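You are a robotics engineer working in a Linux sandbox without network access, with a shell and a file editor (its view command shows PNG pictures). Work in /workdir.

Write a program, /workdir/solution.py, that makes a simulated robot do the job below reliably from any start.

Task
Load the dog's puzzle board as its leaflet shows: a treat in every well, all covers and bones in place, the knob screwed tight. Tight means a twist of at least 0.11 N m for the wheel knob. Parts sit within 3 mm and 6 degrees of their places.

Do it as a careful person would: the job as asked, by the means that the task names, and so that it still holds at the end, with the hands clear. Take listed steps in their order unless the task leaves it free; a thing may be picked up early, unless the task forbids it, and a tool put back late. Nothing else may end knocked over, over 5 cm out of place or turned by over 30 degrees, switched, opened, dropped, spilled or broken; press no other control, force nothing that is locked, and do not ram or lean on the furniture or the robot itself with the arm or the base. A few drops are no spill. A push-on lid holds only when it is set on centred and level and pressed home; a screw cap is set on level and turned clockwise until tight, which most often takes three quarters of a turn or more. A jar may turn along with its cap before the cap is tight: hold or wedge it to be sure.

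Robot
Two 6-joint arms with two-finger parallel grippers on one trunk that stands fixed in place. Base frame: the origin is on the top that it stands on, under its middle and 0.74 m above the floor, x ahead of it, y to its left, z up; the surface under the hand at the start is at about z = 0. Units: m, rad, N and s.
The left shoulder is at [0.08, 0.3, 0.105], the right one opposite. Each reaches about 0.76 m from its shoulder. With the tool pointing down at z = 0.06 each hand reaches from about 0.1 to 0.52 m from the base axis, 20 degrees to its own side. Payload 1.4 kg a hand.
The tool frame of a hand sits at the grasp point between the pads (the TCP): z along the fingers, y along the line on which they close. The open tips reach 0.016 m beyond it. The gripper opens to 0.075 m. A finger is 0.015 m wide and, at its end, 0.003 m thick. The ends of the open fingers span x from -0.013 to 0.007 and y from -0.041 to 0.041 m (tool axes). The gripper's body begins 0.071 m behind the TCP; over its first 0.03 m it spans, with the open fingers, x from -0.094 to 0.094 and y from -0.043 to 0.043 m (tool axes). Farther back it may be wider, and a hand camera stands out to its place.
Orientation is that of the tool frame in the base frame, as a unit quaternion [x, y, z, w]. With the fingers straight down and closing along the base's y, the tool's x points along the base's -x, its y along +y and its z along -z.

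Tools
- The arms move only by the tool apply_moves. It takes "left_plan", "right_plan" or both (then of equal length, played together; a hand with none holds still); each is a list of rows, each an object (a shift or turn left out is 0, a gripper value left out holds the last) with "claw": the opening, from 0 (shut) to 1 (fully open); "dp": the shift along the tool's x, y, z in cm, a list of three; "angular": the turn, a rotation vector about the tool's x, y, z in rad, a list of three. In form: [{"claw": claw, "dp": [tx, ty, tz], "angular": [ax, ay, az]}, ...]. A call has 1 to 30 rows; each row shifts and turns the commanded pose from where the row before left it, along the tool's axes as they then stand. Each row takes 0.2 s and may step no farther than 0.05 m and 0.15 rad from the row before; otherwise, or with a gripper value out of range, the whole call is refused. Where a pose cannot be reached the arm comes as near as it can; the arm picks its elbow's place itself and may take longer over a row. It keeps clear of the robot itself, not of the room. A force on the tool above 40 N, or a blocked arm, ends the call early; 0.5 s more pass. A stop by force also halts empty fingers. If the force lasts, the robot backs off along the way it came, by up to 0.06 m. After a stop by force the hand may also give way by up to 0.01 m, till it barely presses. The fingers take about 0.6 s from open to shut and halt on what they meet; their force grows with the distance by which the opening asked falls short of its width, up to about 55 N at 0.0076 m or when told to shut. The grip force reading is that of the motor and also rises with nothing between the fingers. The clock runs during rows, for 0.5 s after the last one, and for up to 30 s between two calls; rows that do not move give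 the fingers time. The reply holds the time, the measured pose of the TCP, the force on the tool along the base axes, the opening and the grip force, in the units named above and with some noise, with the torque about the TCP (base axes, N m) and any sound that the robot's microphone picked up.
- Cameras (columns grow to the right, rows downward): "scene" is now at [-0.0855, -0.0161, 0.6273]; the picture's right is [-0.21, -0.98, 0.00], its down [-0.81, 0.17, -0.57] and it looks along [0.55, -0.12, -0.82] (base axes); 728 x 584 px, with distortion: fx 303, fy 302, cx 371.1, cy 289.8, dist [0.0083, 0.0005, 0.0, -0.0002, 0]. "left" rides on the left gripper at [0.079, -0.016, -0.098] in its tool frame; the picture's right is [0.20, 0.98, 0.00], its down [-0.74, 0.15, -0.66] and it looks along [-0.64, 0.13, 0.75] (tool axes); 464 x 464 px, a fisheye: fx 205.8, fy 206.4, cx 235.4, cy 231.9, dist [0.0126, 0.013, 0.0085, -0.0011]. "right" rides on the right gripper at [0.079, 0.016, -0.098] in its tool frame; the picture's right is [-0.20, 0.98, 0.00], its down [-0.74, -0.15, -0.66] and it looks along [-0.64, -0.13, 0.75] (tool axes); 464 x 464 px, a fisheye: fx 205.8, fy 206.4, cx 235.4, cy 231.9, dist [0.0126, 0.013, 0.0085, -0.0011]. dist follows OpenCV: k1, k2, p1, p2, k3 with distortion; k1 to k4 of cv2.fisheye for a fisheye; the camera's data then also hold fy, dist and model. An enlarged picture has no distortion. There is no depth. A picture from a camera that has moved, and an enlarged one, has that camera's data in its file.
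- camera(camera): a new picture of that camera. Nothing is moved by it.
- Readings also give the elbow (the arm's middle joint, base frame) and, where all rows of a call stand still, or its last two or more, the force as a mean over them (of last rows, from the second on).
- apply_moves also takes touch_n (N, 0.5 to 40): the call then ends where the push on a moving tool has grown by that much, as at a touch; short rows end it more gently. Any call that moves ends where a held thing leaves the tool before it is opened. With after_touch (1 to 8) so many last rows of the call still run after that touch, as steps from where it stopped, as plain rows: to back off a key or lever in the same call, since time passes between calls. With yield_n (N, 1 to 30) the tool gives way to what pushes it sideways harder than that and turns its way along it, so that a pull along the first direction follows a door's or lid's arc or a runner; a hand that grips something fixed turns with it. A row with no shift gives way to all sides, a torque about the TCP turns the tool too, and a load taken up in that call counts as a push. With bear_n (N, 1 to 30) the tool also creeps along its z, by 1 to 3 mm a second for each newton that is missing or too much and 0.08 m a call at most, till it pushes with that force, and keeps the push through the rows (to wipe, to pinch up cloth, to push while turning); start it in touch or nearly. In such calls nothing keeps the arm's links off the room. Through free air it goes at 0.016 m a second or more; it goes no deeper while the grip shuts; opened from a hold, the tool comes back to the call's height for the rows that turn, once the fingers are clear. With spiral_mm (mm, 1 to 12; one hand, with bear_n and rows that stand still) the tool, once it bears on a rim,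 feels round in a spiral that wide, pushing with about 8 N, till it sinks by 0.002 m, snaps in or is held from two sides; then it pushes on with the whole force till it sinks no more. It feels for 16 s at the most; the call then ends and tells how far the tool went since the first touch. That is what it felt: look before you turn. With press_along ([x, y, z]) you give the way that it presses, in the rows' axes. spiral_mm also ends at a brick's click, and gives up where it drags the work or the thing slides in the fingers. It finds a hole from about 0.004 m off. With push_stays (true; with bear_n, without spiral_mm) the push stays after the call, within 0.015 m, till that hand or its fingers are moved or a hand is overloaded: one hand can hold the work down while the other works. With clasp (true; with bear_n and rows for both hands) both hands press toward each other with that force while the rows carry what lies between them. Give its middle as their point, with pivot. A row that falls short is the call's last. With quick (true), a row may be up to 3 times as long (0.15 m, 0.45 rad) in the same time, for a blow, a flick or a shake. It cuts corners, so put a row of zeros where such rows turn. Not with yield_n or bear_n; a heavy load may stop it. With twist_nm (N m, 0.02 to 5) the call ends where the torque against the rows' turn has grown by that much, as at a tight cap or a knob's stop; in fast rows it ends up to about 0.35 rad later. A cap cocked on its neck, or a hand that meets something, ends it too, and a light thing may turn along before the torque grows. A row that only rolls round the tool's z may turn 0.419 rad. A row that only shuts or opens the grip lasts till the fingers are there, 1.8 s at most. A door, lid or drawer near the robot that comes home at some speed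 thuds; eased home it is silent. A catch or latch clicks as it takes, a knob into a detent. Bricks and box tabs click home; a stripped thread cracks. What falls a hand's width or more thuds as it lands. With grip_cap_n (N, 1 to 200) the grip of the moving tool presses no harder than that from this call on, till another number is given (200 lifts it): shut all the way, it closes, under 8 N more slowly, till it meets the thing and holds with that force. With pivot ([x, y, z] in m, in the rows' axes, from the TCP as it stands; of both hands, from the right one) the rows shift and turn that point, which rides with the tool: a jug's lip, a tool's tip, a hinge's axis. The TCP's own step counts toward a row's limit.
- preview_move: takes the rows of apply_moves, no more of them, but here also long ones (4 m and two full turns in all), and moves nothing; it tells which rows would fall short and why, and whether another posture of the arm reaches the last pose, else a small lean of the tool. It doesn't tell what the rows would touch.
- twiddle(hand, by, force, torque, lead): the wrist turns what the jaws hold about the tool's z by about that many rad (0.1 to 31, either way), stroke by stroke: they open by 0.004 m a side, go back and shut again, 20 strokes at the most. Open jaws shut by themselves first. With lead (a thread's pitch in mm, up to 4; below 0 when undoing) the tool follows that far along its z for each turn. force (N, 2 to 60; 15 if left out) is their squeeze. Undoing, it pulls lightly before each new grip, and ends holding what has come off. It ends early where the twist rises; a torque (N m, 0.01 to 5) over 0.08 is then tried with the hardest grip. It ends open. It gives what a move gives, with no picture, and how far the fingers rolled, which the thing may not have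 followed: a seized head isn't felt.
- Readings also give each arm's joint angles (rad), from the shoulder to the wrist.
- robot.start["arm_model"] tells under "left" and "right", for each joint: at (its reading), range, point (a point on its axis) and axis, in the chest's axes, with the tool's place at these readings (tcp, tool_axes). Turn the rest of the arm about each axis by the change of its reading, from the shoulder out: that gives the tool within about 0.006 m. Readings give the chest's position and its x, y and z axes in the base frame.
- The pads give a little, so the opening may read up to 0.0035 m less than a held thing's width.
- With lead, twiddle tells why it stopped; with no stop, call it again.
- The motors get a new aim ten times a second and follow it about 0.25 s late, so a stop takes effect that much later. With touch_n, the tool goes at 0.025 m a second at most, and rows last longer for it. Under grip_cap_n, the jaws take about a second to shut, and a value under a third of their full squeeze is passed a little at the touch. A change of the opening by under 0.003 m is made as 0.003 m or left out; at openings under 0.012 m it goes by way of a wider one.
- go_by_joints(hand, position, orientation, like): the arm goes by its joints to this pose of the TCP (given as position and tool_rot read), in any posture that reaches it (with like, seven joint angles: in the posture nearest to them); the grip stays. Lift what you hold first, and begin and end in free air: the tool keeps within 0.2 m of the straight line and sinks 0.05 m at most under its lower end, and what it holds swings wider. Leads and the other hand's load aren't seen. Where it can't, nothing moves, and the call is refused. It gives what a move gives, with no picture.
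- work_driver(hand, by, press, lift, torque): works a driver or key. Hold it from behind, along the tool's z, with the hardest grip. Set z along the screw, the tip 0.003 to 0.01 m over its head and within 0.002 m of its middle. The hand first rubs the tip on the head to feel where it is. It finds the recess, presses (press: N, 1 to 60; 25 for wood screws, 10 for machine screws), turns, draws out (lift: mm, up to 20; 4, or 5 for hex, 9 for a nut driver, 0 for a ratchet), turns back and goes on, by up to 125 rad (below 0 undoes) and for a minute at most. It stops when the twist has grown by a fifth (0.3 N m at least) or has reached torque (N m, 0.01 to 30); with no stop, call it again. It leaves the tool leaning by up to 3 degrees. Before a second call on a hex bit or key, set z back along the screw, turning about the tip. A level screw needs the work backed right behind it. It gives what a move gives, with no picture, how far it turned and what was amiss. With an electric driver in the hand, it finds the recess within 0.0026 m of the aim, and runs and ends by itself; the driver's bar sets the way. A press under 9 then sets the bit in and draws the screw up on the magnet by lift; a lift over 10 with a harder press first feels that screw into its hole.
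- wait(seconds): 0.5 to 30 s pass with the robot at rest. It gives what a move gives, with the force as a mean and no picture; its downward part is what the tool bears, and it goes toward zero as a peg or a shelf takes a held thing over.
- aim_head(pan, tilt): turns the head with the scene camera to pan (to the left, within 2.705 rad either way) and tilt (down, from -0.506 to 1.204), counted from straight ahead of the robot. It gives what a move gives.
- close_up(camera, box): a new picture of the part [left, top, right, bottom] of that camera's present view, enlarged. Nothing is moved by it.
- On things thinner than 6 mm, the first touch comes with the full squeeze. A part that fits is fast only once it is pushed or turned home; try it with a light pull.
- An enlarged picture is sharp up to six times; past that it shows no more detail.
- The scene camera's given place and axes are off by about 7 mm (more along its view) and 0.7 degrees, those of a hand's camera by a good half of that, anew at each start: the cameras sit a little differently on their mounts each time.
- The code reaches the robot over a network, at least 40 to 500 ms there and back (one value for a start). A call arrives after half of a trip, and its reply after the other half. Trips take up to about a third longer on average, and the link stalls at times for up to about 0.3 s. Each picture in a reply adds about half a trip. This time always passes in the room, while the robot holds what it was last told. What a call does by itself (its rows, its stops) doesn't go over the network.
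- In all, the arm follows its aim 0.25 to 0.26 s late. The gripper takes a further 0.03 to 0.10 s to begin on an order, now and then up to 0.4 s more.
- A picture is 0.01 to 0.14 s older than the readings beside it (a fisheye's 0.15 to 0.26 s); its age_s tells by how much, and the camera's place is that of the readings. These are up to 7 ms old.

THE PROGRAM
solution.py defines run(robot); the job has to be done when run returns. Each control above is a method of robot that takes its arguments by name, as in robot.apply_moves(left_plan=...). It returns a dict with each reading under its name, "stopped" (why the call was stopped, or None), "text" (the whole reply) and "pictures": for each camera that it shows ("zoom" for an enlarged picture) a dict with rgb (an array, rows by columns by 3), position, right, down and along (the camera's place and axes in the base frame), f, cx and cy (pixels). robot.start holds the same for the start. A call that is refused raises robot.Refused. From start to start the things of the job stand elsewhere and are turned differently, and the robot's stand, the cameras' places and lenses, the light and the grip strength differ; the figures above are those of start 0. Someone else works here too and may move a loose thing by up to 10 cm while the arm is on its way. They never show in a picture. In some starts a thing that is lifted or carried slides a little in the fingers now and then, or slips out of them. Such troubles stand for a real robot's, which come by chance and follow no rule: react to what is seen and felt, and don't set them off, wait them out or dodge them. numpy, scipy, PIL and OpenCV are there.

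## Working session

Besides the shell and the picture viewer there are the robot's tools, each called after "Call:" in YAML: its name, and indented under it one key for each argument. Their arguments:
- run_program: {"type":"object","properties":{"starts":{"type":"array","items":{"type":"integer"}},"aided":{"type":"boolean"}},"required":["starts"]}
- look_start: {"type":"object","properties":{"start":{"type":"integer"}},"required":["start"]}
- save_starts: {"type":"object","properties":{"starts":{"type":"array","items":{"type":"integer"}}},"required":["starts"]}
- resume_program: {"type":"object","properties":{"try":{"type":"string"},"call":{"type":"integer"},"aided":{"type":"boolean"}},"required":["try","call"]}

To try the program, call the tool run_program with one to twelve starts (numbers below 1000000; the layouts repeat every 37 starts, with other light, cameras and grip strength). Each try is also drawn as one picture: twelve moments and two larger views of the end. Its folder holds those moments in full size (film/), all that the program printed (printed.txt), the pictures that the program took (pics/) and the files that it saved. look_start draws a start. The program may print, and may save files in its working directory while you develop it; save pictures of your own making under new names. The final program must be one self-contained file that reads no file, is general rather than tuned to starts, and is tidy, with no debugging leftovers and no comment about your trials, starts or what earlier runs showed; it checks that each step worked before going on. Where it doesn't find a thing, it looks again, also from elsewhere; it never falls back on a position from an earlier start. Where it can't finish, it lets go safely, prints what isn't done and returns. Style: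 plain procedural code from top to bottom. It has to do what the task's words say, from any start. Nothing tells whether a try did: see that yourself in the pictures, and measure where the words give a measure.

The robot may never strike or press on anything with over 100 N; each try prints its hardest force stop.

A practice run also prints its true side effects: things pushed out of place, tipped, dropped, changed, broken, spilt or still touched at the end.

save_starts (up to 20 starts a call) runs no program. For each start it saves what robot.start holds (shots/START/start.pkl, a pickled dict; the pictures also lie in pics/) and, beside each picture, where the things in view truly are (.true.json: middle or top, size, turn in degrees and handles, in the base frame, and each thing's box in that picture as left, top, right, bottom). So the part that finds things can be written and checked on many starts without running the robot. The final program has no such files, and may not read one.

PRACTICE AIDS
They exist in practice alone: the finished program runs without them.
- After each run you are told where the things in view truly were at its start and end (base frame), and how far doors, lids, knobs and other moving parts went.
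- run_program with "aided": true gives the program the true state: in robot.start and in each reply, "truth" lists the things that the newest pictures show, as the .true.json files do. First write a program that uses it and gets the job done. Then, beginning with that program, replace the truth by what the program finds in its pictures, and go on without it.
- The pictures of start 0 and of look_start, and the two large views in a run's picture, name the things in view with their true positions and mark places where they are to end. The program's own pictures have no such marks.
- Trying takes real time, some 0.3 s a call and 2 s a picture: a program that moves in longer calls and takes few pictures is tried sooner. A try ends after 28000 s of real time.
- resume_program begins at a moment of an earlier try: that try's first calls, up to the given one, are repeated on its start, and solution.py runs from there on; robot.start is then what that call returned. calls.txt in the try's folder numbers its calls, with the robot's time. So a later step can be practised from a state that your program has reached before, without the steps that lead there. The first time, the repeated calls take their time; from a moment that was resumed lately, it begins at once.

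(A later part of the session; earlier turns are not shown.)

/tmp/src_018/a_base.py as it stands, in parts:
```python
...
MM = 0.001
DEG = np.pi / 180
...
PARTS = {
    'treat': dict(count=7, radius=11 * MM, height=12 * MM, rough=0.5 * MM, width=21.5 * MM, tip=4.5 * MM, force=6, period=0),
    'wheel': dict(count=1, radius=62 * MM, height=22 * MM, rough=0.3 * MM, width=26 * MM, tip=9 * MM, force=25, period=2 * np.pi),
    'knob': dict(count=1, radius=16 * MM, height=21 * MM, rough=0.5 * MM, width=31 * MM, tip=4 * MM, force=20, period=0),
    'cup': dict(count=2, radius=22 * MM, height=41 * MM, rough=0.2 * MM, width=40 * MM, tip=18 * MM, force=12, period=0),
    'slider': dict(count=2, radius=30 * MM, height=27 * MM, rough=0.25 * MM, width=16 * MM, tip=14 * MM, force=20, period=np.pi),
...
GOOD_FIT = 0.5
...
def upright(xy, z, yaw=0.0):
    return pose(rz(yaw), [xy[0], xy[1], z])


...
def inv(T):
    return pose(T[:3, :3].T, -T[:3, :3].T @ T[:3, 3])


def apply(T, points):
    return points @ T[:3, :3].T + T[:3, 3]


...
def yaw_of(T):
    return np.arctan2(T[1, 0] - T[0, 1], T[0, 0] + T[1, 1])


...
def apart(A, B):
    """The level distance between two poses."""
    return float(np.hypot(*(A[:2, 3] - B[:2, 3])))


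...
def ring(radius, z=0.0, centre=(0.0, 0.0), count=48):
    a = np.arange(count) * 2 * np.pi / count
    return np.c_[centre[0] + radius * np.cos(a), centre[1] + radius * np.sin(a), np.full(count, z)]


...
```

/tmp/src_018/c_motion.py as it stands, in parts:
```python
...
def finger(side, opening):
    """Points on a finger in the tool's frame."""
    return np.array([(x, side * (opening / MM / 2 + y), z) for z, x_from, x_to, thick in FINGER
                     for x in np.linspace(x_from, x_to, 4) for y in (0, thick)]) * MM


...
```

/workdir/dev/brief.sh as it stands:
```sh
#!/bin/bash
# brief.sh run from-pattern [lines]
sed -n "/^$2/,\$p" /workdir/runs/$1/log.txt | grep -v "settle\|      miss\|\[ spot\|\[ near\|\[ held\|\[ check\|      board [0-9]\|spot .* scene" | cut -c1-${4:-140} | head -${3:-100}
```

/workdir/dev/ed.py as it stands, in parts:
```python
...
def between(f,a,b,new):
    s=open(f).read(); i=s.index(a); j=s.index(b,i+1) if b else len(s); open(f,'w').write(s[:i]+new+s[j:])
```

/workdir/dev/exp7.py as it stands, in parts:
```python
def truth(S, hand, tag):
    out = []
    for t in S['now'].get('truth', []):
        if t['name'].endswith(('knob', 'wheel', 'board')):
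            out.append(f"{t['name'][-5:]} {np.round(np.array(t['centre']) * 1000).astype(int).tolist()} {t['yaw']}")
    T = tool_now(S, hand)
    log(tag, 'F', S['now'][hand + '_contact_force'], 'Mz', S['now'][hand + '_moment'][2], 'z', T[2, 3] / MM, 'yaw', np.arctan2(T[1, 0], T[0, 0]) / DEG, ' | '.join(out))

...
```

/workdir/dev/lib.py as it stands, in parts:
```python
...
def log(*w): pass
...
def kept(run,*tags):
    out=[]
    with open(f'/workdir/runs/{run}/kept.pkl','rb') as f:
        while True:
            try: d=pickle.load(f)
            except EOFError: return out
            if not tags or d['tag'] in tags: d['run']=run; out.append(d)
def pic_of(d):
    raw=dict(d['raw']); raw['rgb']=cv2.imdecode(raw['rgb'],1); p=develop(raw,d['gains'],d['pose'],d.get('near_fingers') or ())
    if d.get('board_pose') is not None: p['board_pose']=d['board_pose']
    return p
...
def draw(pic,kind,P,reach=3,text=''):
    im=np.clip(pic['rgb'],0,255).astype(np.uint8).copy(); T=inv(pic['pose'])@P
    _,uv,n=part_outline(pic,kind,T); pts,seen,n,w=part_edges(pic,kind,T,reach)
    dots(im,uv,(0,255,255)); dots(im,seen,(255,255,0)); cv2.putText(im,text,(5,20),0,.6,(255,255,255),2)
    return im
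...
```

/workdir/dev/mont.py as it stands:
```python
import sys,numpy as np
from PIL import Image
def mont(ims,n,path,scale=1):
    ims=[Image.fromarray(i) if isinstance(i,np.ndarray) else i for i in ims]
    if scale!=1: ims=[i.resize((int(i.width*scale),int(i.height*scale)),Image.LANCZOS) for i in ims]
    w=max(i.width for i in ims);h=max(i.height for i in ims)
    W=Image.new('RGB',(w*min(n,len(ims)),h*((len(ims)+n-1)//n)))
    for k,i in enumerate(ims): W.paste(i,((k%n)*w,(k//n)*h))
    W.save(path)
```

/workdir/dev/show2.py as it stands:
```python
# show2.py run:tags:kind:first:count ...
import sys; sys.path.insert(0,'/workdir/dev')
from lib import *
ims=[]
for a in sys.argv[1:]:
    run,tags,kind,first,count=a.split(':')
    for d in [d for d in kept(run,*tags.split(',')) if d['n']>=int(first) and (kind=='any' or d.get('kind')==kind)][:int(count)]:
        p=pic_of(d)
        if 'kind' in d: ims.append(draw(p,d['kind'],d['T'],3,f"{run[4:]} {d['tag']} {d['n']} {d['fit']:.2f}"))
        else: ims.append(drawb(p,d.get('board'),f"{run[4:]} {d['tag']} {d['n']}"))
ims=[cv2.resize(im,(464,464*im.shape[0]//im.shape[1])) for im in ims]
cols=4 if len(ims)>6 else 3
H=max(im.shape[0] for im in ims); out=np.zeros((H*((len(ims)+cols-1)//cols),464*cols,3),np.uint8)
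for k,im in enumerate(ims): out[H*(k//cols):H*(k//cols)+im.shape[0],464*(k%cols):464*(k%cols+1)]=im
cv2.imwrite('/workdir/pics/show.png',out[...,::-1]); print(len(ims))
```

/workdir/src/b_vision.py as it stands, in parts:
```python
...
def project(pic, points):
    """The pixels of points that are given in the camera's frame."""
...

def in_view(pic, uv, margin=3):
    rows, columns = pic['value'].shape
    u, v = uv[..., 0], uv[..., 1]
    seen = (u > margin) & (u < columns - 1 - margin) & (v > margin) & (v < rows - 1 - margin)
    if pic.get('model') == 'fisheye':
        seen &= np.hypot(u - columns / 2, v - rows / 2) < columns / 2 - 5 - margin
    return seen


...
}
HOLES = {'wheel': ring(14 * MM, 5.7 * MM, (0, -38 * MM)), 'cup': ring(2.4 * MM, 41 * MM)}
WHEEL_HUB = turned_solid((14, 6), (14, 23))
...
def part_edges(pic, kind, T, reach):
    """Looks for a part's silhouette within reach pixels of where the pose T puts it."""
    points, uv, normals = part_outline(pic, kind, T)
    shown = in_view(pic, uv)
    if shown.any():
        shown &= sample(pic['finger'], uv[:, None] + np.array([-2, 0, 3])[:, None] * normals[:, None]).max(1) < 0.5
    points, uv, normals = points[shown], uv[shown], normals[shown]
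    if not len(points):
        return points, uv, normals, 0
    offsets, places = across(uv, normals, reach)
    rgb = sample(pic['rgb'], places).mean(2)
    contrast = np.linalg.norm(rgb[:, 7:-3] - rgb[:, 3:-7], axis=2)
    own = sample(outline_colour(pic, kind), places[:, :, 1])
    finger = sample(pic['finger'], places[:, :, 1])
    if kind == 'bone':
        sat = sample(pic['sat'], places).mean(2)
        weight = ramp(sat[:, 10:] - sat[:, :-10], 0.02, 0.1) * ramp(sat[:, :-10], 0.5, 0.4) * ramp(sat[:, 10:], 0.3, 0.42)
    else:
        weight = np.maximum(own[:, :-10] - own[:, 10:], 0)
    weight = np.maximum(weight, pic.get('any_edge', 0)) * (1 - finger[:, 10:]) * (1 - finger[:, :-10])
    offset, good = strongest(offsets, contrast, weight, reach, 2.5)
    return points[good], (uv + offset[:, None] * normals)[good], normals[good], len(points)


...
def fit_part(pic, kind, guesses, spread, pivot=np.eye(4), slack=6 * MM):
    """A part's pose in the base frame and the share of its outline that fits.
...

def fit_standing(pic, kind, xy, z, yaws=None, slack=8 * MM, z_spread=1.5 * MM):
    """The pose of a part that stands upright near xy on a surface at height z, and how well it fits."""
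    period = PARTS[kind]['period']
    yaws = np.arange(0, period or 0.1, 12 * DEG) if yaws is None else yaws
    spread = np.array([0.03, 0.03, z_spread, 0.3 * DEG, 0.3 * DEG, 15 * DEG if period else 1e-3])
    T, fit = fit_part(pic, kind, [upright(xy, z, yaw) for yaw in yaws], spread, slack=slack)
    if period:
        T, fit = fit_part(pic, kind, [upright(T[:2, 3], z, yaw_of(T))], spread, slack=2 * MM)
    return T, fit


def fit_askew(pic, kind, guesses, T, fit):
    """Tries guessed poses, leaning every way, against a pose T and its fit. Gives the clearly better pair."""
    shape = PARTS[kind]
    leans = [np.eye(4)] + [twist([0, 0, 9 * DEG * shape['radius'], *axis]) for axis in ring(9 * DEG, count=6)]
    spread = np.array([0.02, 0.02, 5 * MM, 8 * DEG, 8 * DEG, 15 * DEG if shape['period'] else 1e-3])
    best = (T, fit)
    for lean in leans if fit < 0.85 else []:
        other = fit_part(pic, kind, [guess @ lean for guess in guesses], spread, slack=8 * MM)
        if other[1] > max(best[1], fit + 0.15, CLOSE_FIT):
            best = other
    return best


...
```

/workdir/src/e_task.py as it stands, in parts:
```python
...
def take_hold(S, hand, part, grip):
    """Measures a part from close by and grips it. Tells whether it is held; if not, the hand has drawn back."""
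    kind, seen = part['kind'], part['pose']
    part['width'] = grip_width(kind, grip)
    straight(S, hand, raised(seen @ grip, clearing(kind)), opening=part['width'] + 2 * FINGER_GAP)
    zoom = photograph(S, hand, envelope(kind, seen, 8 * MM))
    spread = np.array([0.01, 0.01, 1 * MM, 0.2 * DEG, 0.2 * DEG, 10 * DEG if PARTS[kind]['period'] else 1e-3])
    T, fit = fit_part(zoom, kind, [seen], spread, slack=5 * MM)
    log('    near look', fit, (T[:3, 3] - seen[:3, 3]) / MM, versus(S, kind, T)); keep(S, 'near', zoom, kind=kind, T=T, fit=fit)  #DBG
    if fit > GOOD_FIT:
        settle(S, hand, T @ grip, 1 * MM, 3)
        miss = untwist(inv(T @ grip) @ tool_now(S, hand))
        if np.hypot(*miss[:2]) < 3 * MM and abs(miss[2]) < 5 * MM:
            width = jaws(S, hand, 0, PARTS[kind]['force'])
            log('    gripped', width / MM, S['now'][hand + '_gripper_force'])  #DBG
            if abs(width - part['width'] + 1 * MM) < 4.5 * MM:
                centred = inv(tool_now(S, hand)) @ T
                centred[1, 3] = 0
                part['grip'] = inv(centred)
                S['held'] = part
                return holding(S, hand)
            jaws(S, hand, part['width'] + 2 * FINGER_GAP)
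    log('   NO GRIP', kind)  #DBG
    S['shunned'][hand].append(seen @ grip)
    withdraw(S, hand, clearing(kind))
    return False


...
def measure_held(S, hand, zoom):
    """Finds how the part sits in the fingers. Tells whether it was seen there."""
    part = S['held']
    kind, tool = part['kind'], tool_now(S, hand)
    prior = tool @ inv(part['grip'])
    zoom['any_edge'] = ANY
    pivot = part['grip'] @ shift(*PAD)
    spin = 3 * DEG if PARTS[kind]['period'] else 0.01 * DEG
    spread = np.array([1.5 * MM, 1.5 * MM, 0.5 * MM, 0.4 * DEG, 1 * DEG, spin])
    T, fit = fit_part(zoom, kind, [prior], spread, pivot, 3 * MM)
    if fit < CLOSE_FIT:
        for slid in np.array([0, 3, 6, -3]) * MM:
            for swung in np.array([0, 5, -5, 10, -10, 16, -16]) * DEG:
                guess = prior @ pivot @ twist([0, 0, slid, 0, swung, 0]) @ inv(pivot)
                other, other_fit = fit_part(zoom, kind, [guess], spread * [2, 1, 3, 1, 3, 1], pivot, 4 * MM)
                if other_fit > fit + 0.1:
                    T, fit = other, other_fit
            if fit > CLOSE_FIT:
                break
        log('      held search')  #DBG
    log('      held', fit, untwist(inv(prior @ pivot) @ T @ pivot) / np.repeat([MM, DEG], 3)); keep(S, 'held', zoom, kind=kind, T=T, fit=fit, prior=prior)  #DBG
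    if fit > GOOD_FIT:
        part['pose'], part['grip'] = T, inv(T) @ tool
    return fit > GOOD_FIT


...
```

View /workdir/pics/show.png

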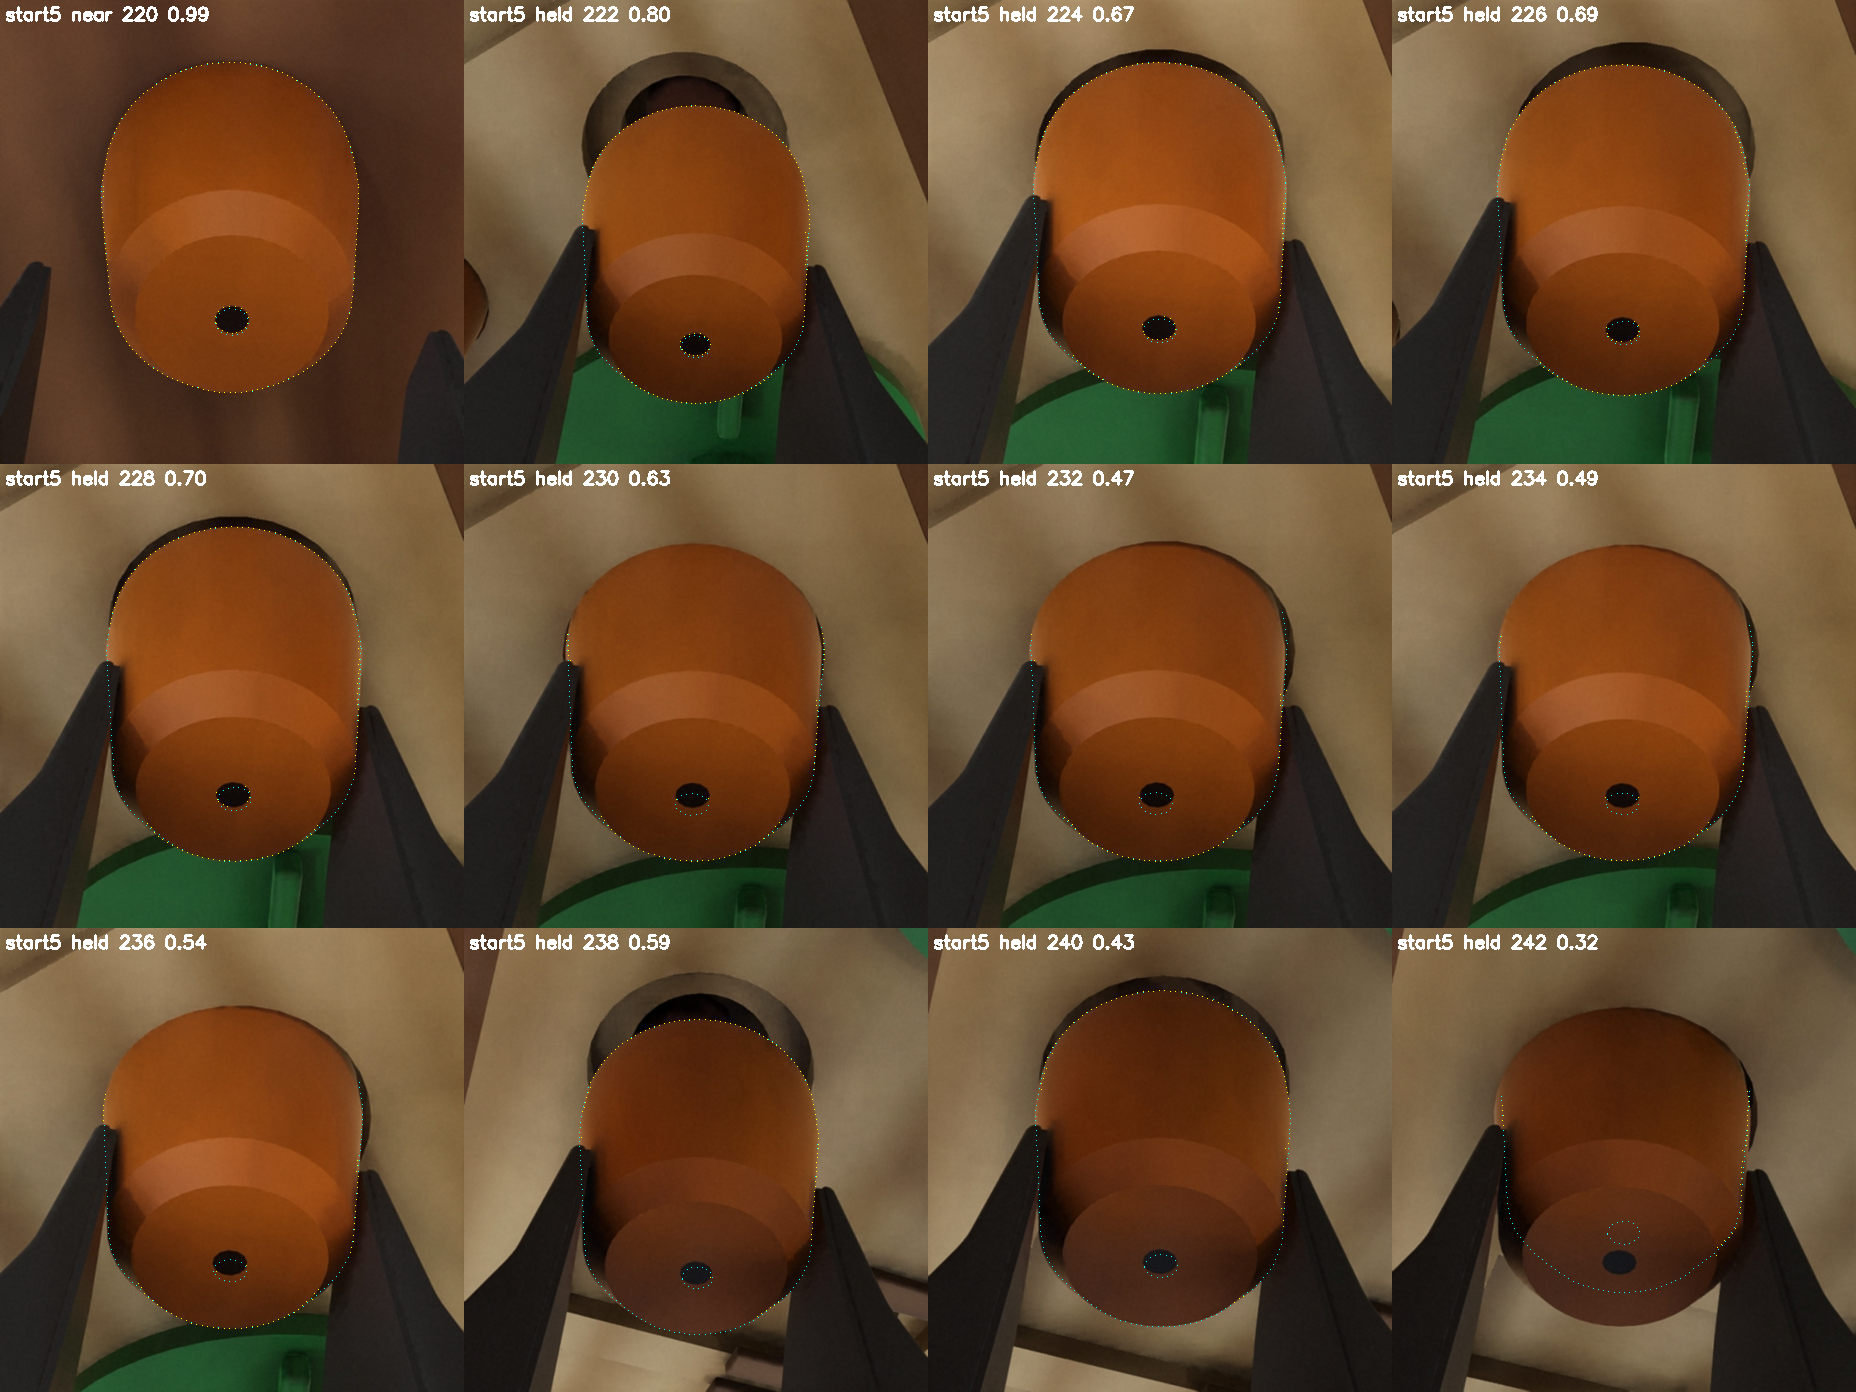

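```bash
cd /workdir && python - <<'E'
import sys; sys.path.insert(0,'dev'); from ed import *
sub(B,'''    weight = np.maximum(weight, pic.get('any_edge', 0)) * (1 - finger[:, 10:])''','''    if kind in ('cup', 'knob'):
        weight = np.maximum(weight, GLOSS)
    weight = weight * (1 - finger[:, 10:])''')
sub(E_,'''    zoom['any_edge'] = ANY
''','')
sub(B,'''HOLES = {''','''GLOSS = 0.1
HOLES = {''')
E
cd dev; cat > t2.py <<'E'
from lib import *
import lib
rows=[]
for r in (0,1,2,3,5,7,8,9,11,12,13):
    for d in kept(f'018_start{r}','near','spot'):
        if d['kind']!='cup' or d['fit']<0.85 or not d['hand']: continue
        p=pic_of(d); T=inv(p['pose'])@d['T']
        c=project(p,apply(T,np.array([[0,0,41*MM]])))[0]; per=p['f']/np.linalg.norm(apply(T,np.array([0,0,41*MM])))
        R=int(5*MM*per); x,y=int(c[0]),int(c[1]); w=p['rgb'][y-R:y+R+1,x-R:x+R+1,0]
        if w.shape!=(2*R+1,2*R+1): continue
        m=np.clip((np.median(w)-w)/(np.median(w)-w.min())*2-0.5,0,1); yy,xx=np.mgrid[-R:R+1,-R:R+1]
        u=np.array([x+(m*xx).sum()/m.sum(),y+(m*yy).sum()/m.sum()])
        dz=project(p,apply(T,np.array([[0,0,42*MM]])))[0]-c
        a=cv2.contourArea(np.float32(project(p,apply(T,ring(2.4*MM,41*MM)))))
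        rows.append(((u-c)@dz/(dz@dz),2.4*np.sqrt(m.sum()/a)))
print(len(rows),np.median(rows,0),np.std(rows,0))
for kind in ('cup','knob'):
  neg=[];pos=[]
  for r in (0,1,2,3,5,7,8,9,10,11,12,13):
    for d in kept(f'018_start{r}','spot','near'):
        if d['kind']!=kind: continue
        p=pic_of(d); T,fit=fit_standing(p,kind,d['T'][:2,3],round(d['T'][2,3]/.033)*.033)
        (pos if d['fit']>0.5 else neg).append((d['fit'],fit,apart(T,d['T'])*1000,r,d['n']))
  print(kind,'neg',np.array(sorted(neg,key=lambda v:-v[1])[:6])); pos=np.array(pos); print('pos',len(pos),pos.mean(0)[:3],pos.min(0)[:2],pos[np.argsort(-pos[:,2])[:4]])
E
python t2.py
```

```text
63 [-0.61  2.38] [0.21 0.03]
cup neg [[  0.46   0.92   9.14  10.    14.  ]
 [  0.24   0.91   5.8    0.    14.  ]
 [  0.17   0.91  16.94   0.   140.  ]
 [  0.17   0.89  16.32   0.    59.  ]
 [  0.31   0.87  11.99   3.   147.  ]
 [  0.28   0.87  13.27   3.   200.  ]]
pos 147 [0.93 0.94 0.24] [0.53 0.34] [[  0.7    0.91   6.06  10.    65.  ]
 [  0.53   0.86   5.5   10.    15.  ]
 [  0.53   0.34   2.47   3.   323.  ]
 [  0.9    0.82   2.35   0.   139.  ]]
knob neg []
pos 63 [0.94 0.94 0.05] [0.75 0.79] [[  0.99   0.99   0.2    8.    39.  ]
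 [  0.99   0.99   0.16   5.   127.  ]
 [  0.98   0.97   0.15   5.    12.  ]
 [  0.9    0.91   0.14   2.    56.  ]]
```

```bash
cd /workdir && sed -i "s/'cup': ring(2.4 \* MM, 41 \* MM)/'cup': ring(2.4 * MM, 40.4 * MM)/" src/b_vision.py && cd dev && cat > t3.py <<'E'
from lib import *
ims=[]
for r,n in ((10,14),(0,14),(0,140),(3,147),(3,200),(10,65),(10,15),(3,323),(0,139)):
    d=[d for d in kept(f'018_start{r}','spot','near') if d['n']==n][0]
    p=pic_of(d); T,fit=fit_standing(p,'cup',d['T'][:2,3],round(d['T'][2,3]/.033)*.033)
    im=draw(p,'cup',T,3,f'{r} {n} {d["fit"]:.2f} {fit:.2f}'); ims.append(cv2.resize(im,(560,450)))
cv2.imwrite('/workdir/pics/show.png',np.vstack([np.hstack(ims[k:k+3]) for k in (0,3,6)])[...,::-1])
E
python t3.py; grep -h "spot cup" ../runs/018_start10/log.txt | head -8;  grep -h "spot cup" ../runs/018_start3/log.txt | head -30
```

```text
    spot cup scene [528. -85.] 0.0 fit 0.46 vs [15.7, 1.6, 4.6, 0.0]
    spot cup scene [512.6 341.8] 0.0 fit 0.53 vs [9.8, 10.2, 7.7, 0.0]
    spot cup scene [547.8 363.8] 0.0 fit 0.92 vs [4.4, 7.4, 13.5, 0.0]
    spot cup scene [521.4 -87.2] 0.0 fit 0.91 vs [6.6, -1.0, 2.8, 0.0]
    spot cup scene [503.8 326.4] 0.0 fit 0.7 vs [5.8, -2.4, 1.8, 0.0]
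    spot cup scene [266.2 124. ] 0.0 fit 0.91 vs [0.4, 2.2, -9.6, 0.0]
    spot cup scene [501.6 282.4] 0.0 fit 0.34 vs [-14.9, -7.5, -1.1, 0.0]
    spot cup scene [ 578.6 -133.4] 0.0 fit 0.07 vs [276.6, -266.7, -0.1, 0.0]
    spot cup scene [ 635.8 -137.8] 0.0 fit 0.02 vs [343.0, -268.3, -0.0, 0.0]
    spot cup scene [268.4 126.2] 0.0 fit 0.9 vs [-3.2, 1.9, -1.0, 0.0]
    spot cup scene [503.8 289. ] 0.0 fit 0.27 vs [-12.0, 0.0, 1.3, 0.0]
    spot cup scene [ 651.2 -137.8] 0.0 fit 0.02 vs [357.7, -263.9, -0.0, 0.0]
    spot cup scene [ 596.2 -131.2] 0.0 fit 0.04 vs [295.1, -266.9, -0.0, 0.0]
    spot cup scene [635.8  77.8] 0.0 fit 0.09 vs [105.8, -213.1, -0.0, 0.0]
    spot cup scene [268.4 126.2] 0.0 fit 0.91 vs [-3.1, 1.9, -1.1, 0.0]
    spot cup scene [503.8 289. ] 0.0 fit 0.31 vs [-12.3, -0.1, 1.6, 0.0]
    spot cup scene [ 651.2 -137.8] 0.0 fit 0.03 vs [113.5, -427.9, -0.0, 0.0]
    spot cup scene [ 596.2 -131.2] 0.0 fit 0.08 vs [292.7, -267.1, -0.0, 0.0]
    spot cup scene [635.8  77.8] 0.0 fit 0.09 vs [105.9, -213.1, -0.0, 0.0]
    spot cup scene [268.4 126.2] 0.0 fit 0.92 vs [-2.9, 2.0, -1.4, 0.0]
    spot cup scene [503.8 289. ] 0.0 fit 0.28 vs [-13.5, -0.7, 2.5, 0.0]
    spot cup scene [ 596.2 -131.2] 0.0 fit 0.06 vs [293.9, -266.9, -0.0, 0.0]
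    spot cup scene [ 651.2 -137.8] 0.0 fit 0.03 vs [355.6, -260.2, -0.0, 0.0]
    spot cup left [273.6 141.8] 0.0 fit 0.58 vs [-5.9, 2.8, 1.7, 0.0]
    spot cup left [500.2 298. ] 0.0 fit 0.76 vs [-4.3, 4.1, -1.8, 0.0]
    spot cup left [278.46 127.6 ] 0.0 fit 0.96 vs [-6.2, 0.7, 0.5, 0.0]
    spot cup left [524.33 298.92] 0.0 fit 0.88 vs [-6.6, 3.9, -0.3, 0.0]
    spot cup scene [266.2 -82.8] 33.0 fit 0.53 vs [-3.6, 2.1, 2.9, 0.0]
```

View /workdir/pics/show.png

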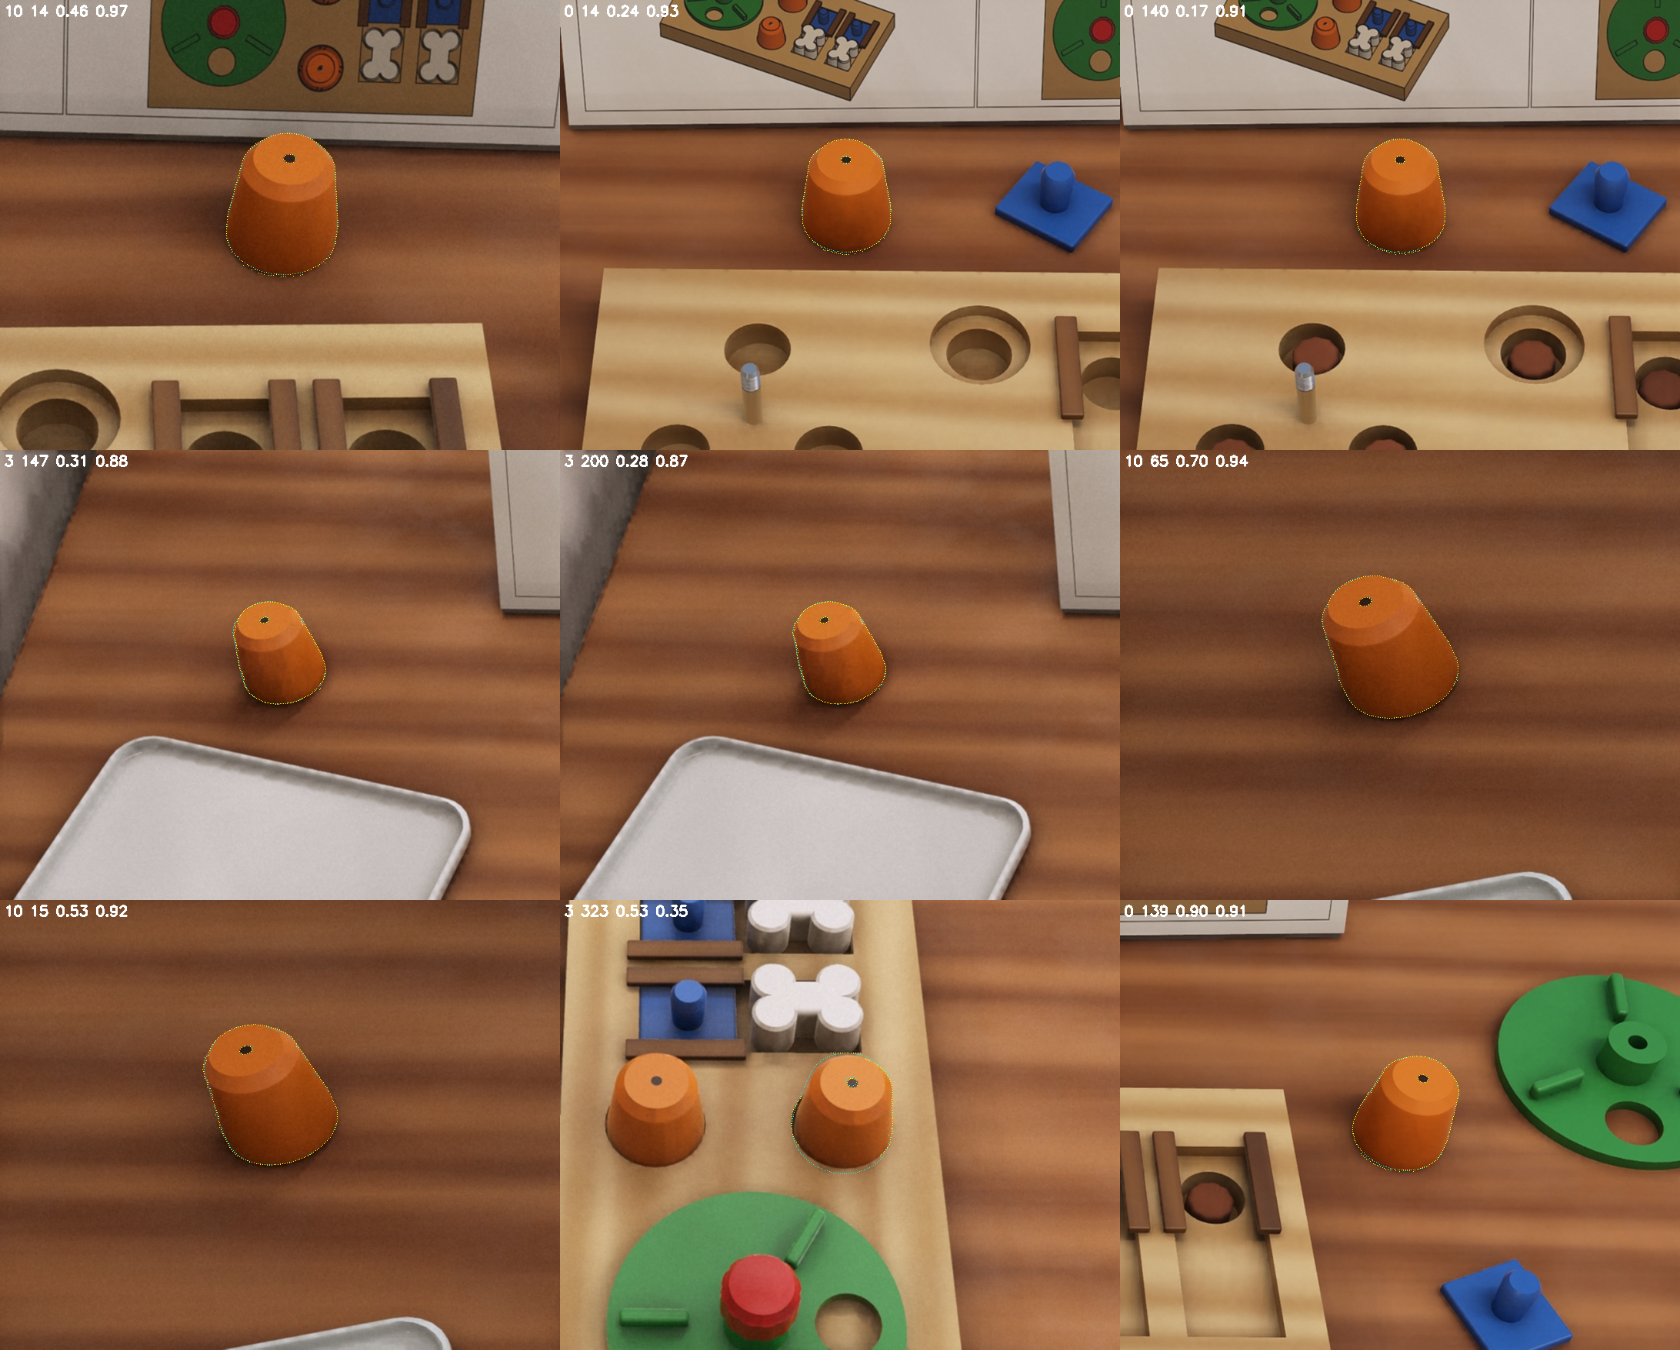

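```bash
cd /workdir && python - <<'E'
import sys; sys.path.insert(0,'dev'); from ed import *
between(B,'def fit_standing','def fit_askew','''def fit_standing(pic, kind, xy, z):
    """The pose of a part that stands upright near xy on a surface at height z, and how well it fits."""
    shape = PARTS[kind]
    spread = np.array([0.03, 0.03, 1.5 * MM, 0.3 * DEG, 0.3 * DEG, 15 * DEG if shape['period'] else 1e-3])
    guesses = [upright(xy, z, yaw) for yaw in np.arange(0, shape['period'] or 0.1, 12 * DEG)]
    T, _ = fit_part(pic, kind, guesses, spread, slack=max(8 * MM, 0.5 * shape['height']))
    return fit_part(pic, kind, [upright(on_level(pic, T[:3, 3], z), z, yaw_of(T))], spread, slack=2 * MM)


''')
sub(B,'''def in_view(''','''def on_level(pic, point, z):
    """Where the line of sight through a point meets the level plane at height z."""
    eye = pic['pose'][:3, 3]
    return eye + (point - eye) * (z - eye[2]) / (point[2] - eye[2])


def in_view(''')
sub(D,'''            if fit > GOOD_FIT:
                found.append(T)''','''            if fit > GOOD_FIT and all(apart(T, other) > 1.3 * shape['radius'] for other in found):
                found.append(T)''')
E
cd dev; cat > spot_eval.py <<'E'
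from lib import *
import re
res={}
for r in sys.argv[2].split(','):
    run=f'018_start{r}'
    lines=[l for l in open(f'/workdir/runs/{run}/log.txt') if l.startswith('    spot ')]
    for l,d in zip(lines,kept(run,'spot')):
        kind=d['kind']
        if kind not in sys.argv[1].split(','): continue
        m=re.match(r'\s*spot (\w+) (\w+) \[\s*(\S+)\s+([^\s\]]+)\s*\] (\S+) fit \S+ vs \[(.*)\]',l); xy=np.array([float(m[3]),float(m[4])])*MM; z=float(m[5])*MM
        vs=np.array(eval(m[6])); truth=d['T'][:3,3]-vs[:3]*MM
        p=pic_of(d); T,fit=fit_standing(p,kind,xy,z)
        real=np.hypot(*(truth[:2]-xy))<0.05
        res.setdefault((kind,real),[]).append((d['fit'],fit,apart(T,d['T'])*1000))
        if abs(fit-d['fit'])>0.15 or apart(T,d['T'])>2*MM and fit>0.5: print(r,d['n'],kind,m[2],real,round(d['fit'],2),round(fit,2),vs[:3],(T[:3,3]-truth)/MM)
for k,v in res.items(): print(k,len(v),np.mean(v,0),np.min(v,0),np.max(v,0))
E
python spot_eval.py cup,knob,slider,bone,treat,wheel 0,3,9,10,13
```

```text
0 14 cup scene True 0.24 0.92 [-7.2  6.3  0. ] [-1.72  4.72  7.68]
0 59 cup scene True 0.17 0.91 [-17.4  15.7  -0.1] [-0.48 14.75 -0.78]
0 140 cup scene True 0.17 0.91 [-17.6  15.7   0.1] [-0.25 14.83 -1.  ]
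0 209 cup scene False 0.03 0.19 [ 135. -133.   -0.] [ 116.65 -118.45    0.15]
3 11 wheel scene True 0.08 0.54 [-10.1   8.6  -1.4] [-10.9    9.84  -4.64]
3 14 cup scene True 0.34 0.72 [-14.9  -7.5  -1.1] [-5.59 -2.54 -4.49]
3 16 cup scene False 0.02 0.17 [ 343.  -268.3   -0. ] [ 324.29 -252.59    0.49]
3 19 bone scene True 0.21 1.0 [-2.4  3.7 -2.1] [ -1.61   2.88 -11.64]
3 20 bone scene True 0.22 0.99 [-2.6  4.  -2.4] [ -1.71   2.85 -10.92]
3 64 cup scene True 0.27 0.85 [-12.    0.    1.3] [-1.66  5.23 -2.59]
3 65 cup scene False 0.02 0.17 [ 357.7 -263.9   -0. ] [ 341.22 -252.21   -0.07]
3 69 slider scene True 0.44 0.94 [-3.4  8.   5.7] [-1.92  5.82  6.09]
3 147 cup scene True 0.31 0.88 [-12.3  -0.1   1.6] [-1.78  5.22 -2.44]
3 152 slider scene True 0.44 0.97 [0. 3. 6.] [-2.04  5.96  6.2 ]
3 200 cup scene True 0.28 0.88 [-13.5  -0.7   2.5] [-1.9   5.13 -2.35]
3 211 cup left True 0.58 0.98 [-5.9  2.8  1.7] [-4.88  0.82 -0.06]
3 212 cup left True 0.76 0.97 [-4.3  4.1 -1.8] [-4.24  4.07 -1.9 ]
3 323 cup scene True 0.53 0.37 [-3.6  2.1  2.9] [-5.23  3.23  8.66]
9 16 slider scene True 0.37 0.73 [ 3.  13.4 -5.2] [ 1.8  21.51 -6.  ]
9 17 bone scene True 0.18 0.53 [10.3 13.6  0. ] [ 3.41 22.41 -8.  ]
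9 18 bone scene True 0.37 0.73 [ 1.3 29.2 -2.9] [  5.58  23.86 -11.91]
9 62 cup scene True 0.87 0.83 [-18.6   6.2   2.6] [-16.36   7.05   0.67]
9 144 cup scene True 0.8 0.89 [-16.3   7.1   0.7] [-13.84   8.03  -1.4 ]
10 11 wheel scene True 0.27 0.64 [28.2 -7.2  1.8] [20.58 -6.37  5.16]
10 16 cup scene True 0.92 0.62 [ 4.4  7.4 13.5] [10.65 10.65  8.13]
10 20 bone scene True 0.16 0.81 [10.6 -1.6  1.9] [10.5  -1.45 11.08]
10 21 bone scene True 0.16 0.56 [15.8 -8.4  2.5] [16.23 -8.82  6.39]
10 65 cup scene True 0.7 0.93 [ 5.8 -2.4  1.8] [10.87  0.58 -2.33]
13 11 wheel scene True 0.21 1.0 [-1.9 -3.5  0.3] [-6.4  -0.75 11.63]
13 15 slider scene True 0.56 0.97 [-1.3  1.   5.4] [-3.55  0.47  8.54]
13 16 slider scene True 0.26 1.0 [-4.8  2.2  3.6] [-4.37 -0.39  9.23]
13 17 bone scene True 0.49 0.99 [-3.6 -1.7  4.7] [-6.23  0.43 10.56]
13 18 bone scene True 0.76 1.0 [1.  0.5 5.9] [0.   0.37 7.07]
('treat', np.True_) 117 [0.98 0.98 0.02] [0.9  0.88 0.  ] [1.   1.   0.12]
('wheel', np.True_) 18 [0.83 0.92 0.81] [0.08 0.41 0.  ] [1.   1.   7.66]
('knob', np.True_) 18 [0.92 0.92 0.06] [0.75 0.79 0.01] [1.   1.   0.43]
('cup', np.True_) 59 [0.8  0.89 2.12] [0.17 0.37 0.  ] [ 1.    1.   17.37]
('slider', np.True_) 38 [0.85 0.92 0.64] [0.26 0.48 0.  ] [1.  1.  8.2]
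('bone', np.True_) 47 [0.78 0.87 0.65] [0.12 0.14 0.  ] [ 1.    1.   11.18]
('cup', np.False_) 13 [ 0.06  0.17 32.5 ] [ 0.02  0.13 11.25] [ 0.11  0.2  54.93]
('bone', np.False_) 66 [0.12 0.13 6.92] [0.   0.   0.02] [ 0.39  0.4  29.9 ]
('wheel', np.False_) 1 [0.06 0.05 0.25] [0.06 0.05 0.25] [0.06 0.05 0.25]
('slider', np.False_) 1 [ 0.35  0.4  16.07] [ 0.35  0.4  16.07] [ 0.35  0.4  16.07]
```

```bash
cd /workdir/dev; ./brief.sh 018_start1 "slider 2" 72 | grep -v "held search\|travel" | cut -c1-100; python show2.py 018_start1:near,held,check:slider:247:20
```

```text
slider 2 time 931.5 call 609
  plan right 0.97 tilt 8.0 turn 90.0 from [463.33 -13.67   2.93] via False
    spot slider right [465.33 -14.67] 0.0 fit 0.99 vs [-3.2, 0.3, 2.0, 0.4]
    near look 1.0 [ 1.28 -1.71 -0.24] vs [-1.9, -1.4, 1.8, 0.2]
    gripped 16.0 18.0
      held 0.99 [-0.72  0.39  0.02  0.03 -0.16 -0.06]
     miss [-0.74  1.08 15.01  0.91  0.23  0.33]
      held 1.0 [ 0.31  0.21 -0.4   0.06  0.1  -0.05]
     miss [ 0.05  0.07  0.41 -0.09 -0.01  0.09]
      pressed [1.9  0.81 7.16] [0.3, 0.8, 2.6]
      held 0.97 [ 0.2   0.14 -0.51  0.53  0.63  0.61]
     miss [-0.82  2.97  5.38 -0.19 -0.29 -0.02]
      pressed [ 1.46 -0.2   8.23] [0.2, 0.9, 6.7]
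      held 0.86 [ 0.04 -0.04 -1.13  0.12  2.26 -0.6 ]
     miss [ 0.47 -0.34  2.84 -2.06 -0.36  0.17]
      pressed [-0.15  0.78  9.37] [1.3, 0.4, 6.5]
      held 0.85 [ 3.07 -0.15  1.17  0.07 -6.74 -0.07]
     miss [ 0.3  -1.77  2.24  4.58 -0.13  0.37]
      pressed [-0.34  1.08  9.34] [0.4, -0.4, 6.4]
      held 0.77 [ 0.5   0.1  -1.05  0.11  0.43  0.19]
     miss [-0.36 -3.21  3.19  4.05 -0.38  0.02]
   STUCK slider 2
      held 0.81 [-2.69 -0.32  0.64 -0.21  0.42 -0.15]
     miss [-0.74  0.18 -0.78  3.87 -0.09  0.19]
      held 0.99 [-1.36 -0.    1.43 -0.08  2.77  0.07]
     miss [-0.73 -0.25 -1.11 -2.94  0.02  0.18]
      held 1.0 [ 0.15  0.31 -0.6   0.08  0.65 -0.03]
     miss [ 0.38 -0.35  1.38 -0.57 -0.06 -0.02]
      pressed [0.92 0.68 6.92] [2.1, 0.6, 3.8]
      held 0.7 [ 0.59  0.36 -3.1   0.15  3.9   0.1 ]
     miss [-0.85 -1.32  4.46 -3.67  0.09  0.04]
      pressed [1.28 0.24 8.39] [0.3, -0.7, 4.8]
      held 0.84 [ 0.35 -0.45 -0.44  0.19  0.51 -0.15]
     miss [-0.12 -0.8   4.9  -3.52 -0.04  0.28]
      pressed [1.17 0.4  9.37] [0.0, 0.3, 6.4]
      held 0.69 [ 0.42  0.19 -1.19  0.37  1.41  0.08]
     miss [-0.82 -1.88  6.02 -5.2  -0.32  0.28]
      pressed [3.23 0.7  9.29] [-0.8, -1.1, 6.4]
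      held 0.79 [ 0.49  0.02 -0.84  0.41  1.11  0.19]
     miss [-0.81  0.22  6.81 -5.75 -0.62  0.29]
   STUCK slider 2
      held 0.86 [-0.65  0.05  2.59  0.39 -2.25  0.34]
     miss [-0.76  1.72 -2.56 -3.67 -1.19 -0.07]
      held 0.95 [-0.91 -0.1   2.26 -0.6  -1.87 -0.69]
     miss [-0.12  1.09 -1.45  2.12  0.76  0.57]
      held 0.99 [-0.18 -0.15  0.37 -0.2  -0.23 -0.06]
     miss [-0.14  0.41 -0.01  0.55  0.2   0.22]
      pressed [0.45 0.61 6.49] [-1.3, -0.9, 4.1]
      held 0.76 [-0.49 -0.03  0.21 -0.05  0.14 -0.06]
     miss [-0.08  0.36  1.01 -0.54 -0.25  0.27]
      pressed [-1.53  0.53  0.8 ] [-1.3, -0.6, 0.1]
      pressed [-1.94 -0.04  0.92] [-0.9, -1.1, 0.0]
      pressed [-1.37  0.09  0.72] [-1.9, -0.6, -0.1]
      pressed [-3.01  0.61  0.83] [-2.2, -0.3, 0.5]
      pressed [-3.2   0.64  0.64] [-2.8, -0.9, 0.1]
      pressed [-3.3   0.06  0.62] [-2.4, -0.1, 0.3]
      pressed [-4.33 -0.31  0.94] [-3.4, -0.6, 1.0]
     slid 54.23 of 53.06
     check right slider 2 0.89 [ 0.07  0.9   0.68  1.25 -0.12  0.89] vs [-3.5, -0.8, 0.4, 0.2]
bone 1 time 1045.0 call 708
  plan right 0.22 tilt 0.0 turn -0.0 from [ 230.25 -280.56    0.36] via False
    spot bone right [ 231.85 -284.56] 0.0 fit 1.0 vs [-2.1, -2.6, 1.1, 0.3]
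    near look 1.0 [ 0.04 -0.17 -0.28] vs [-2.0, -2.8, 0.8, 0.3]
19
```

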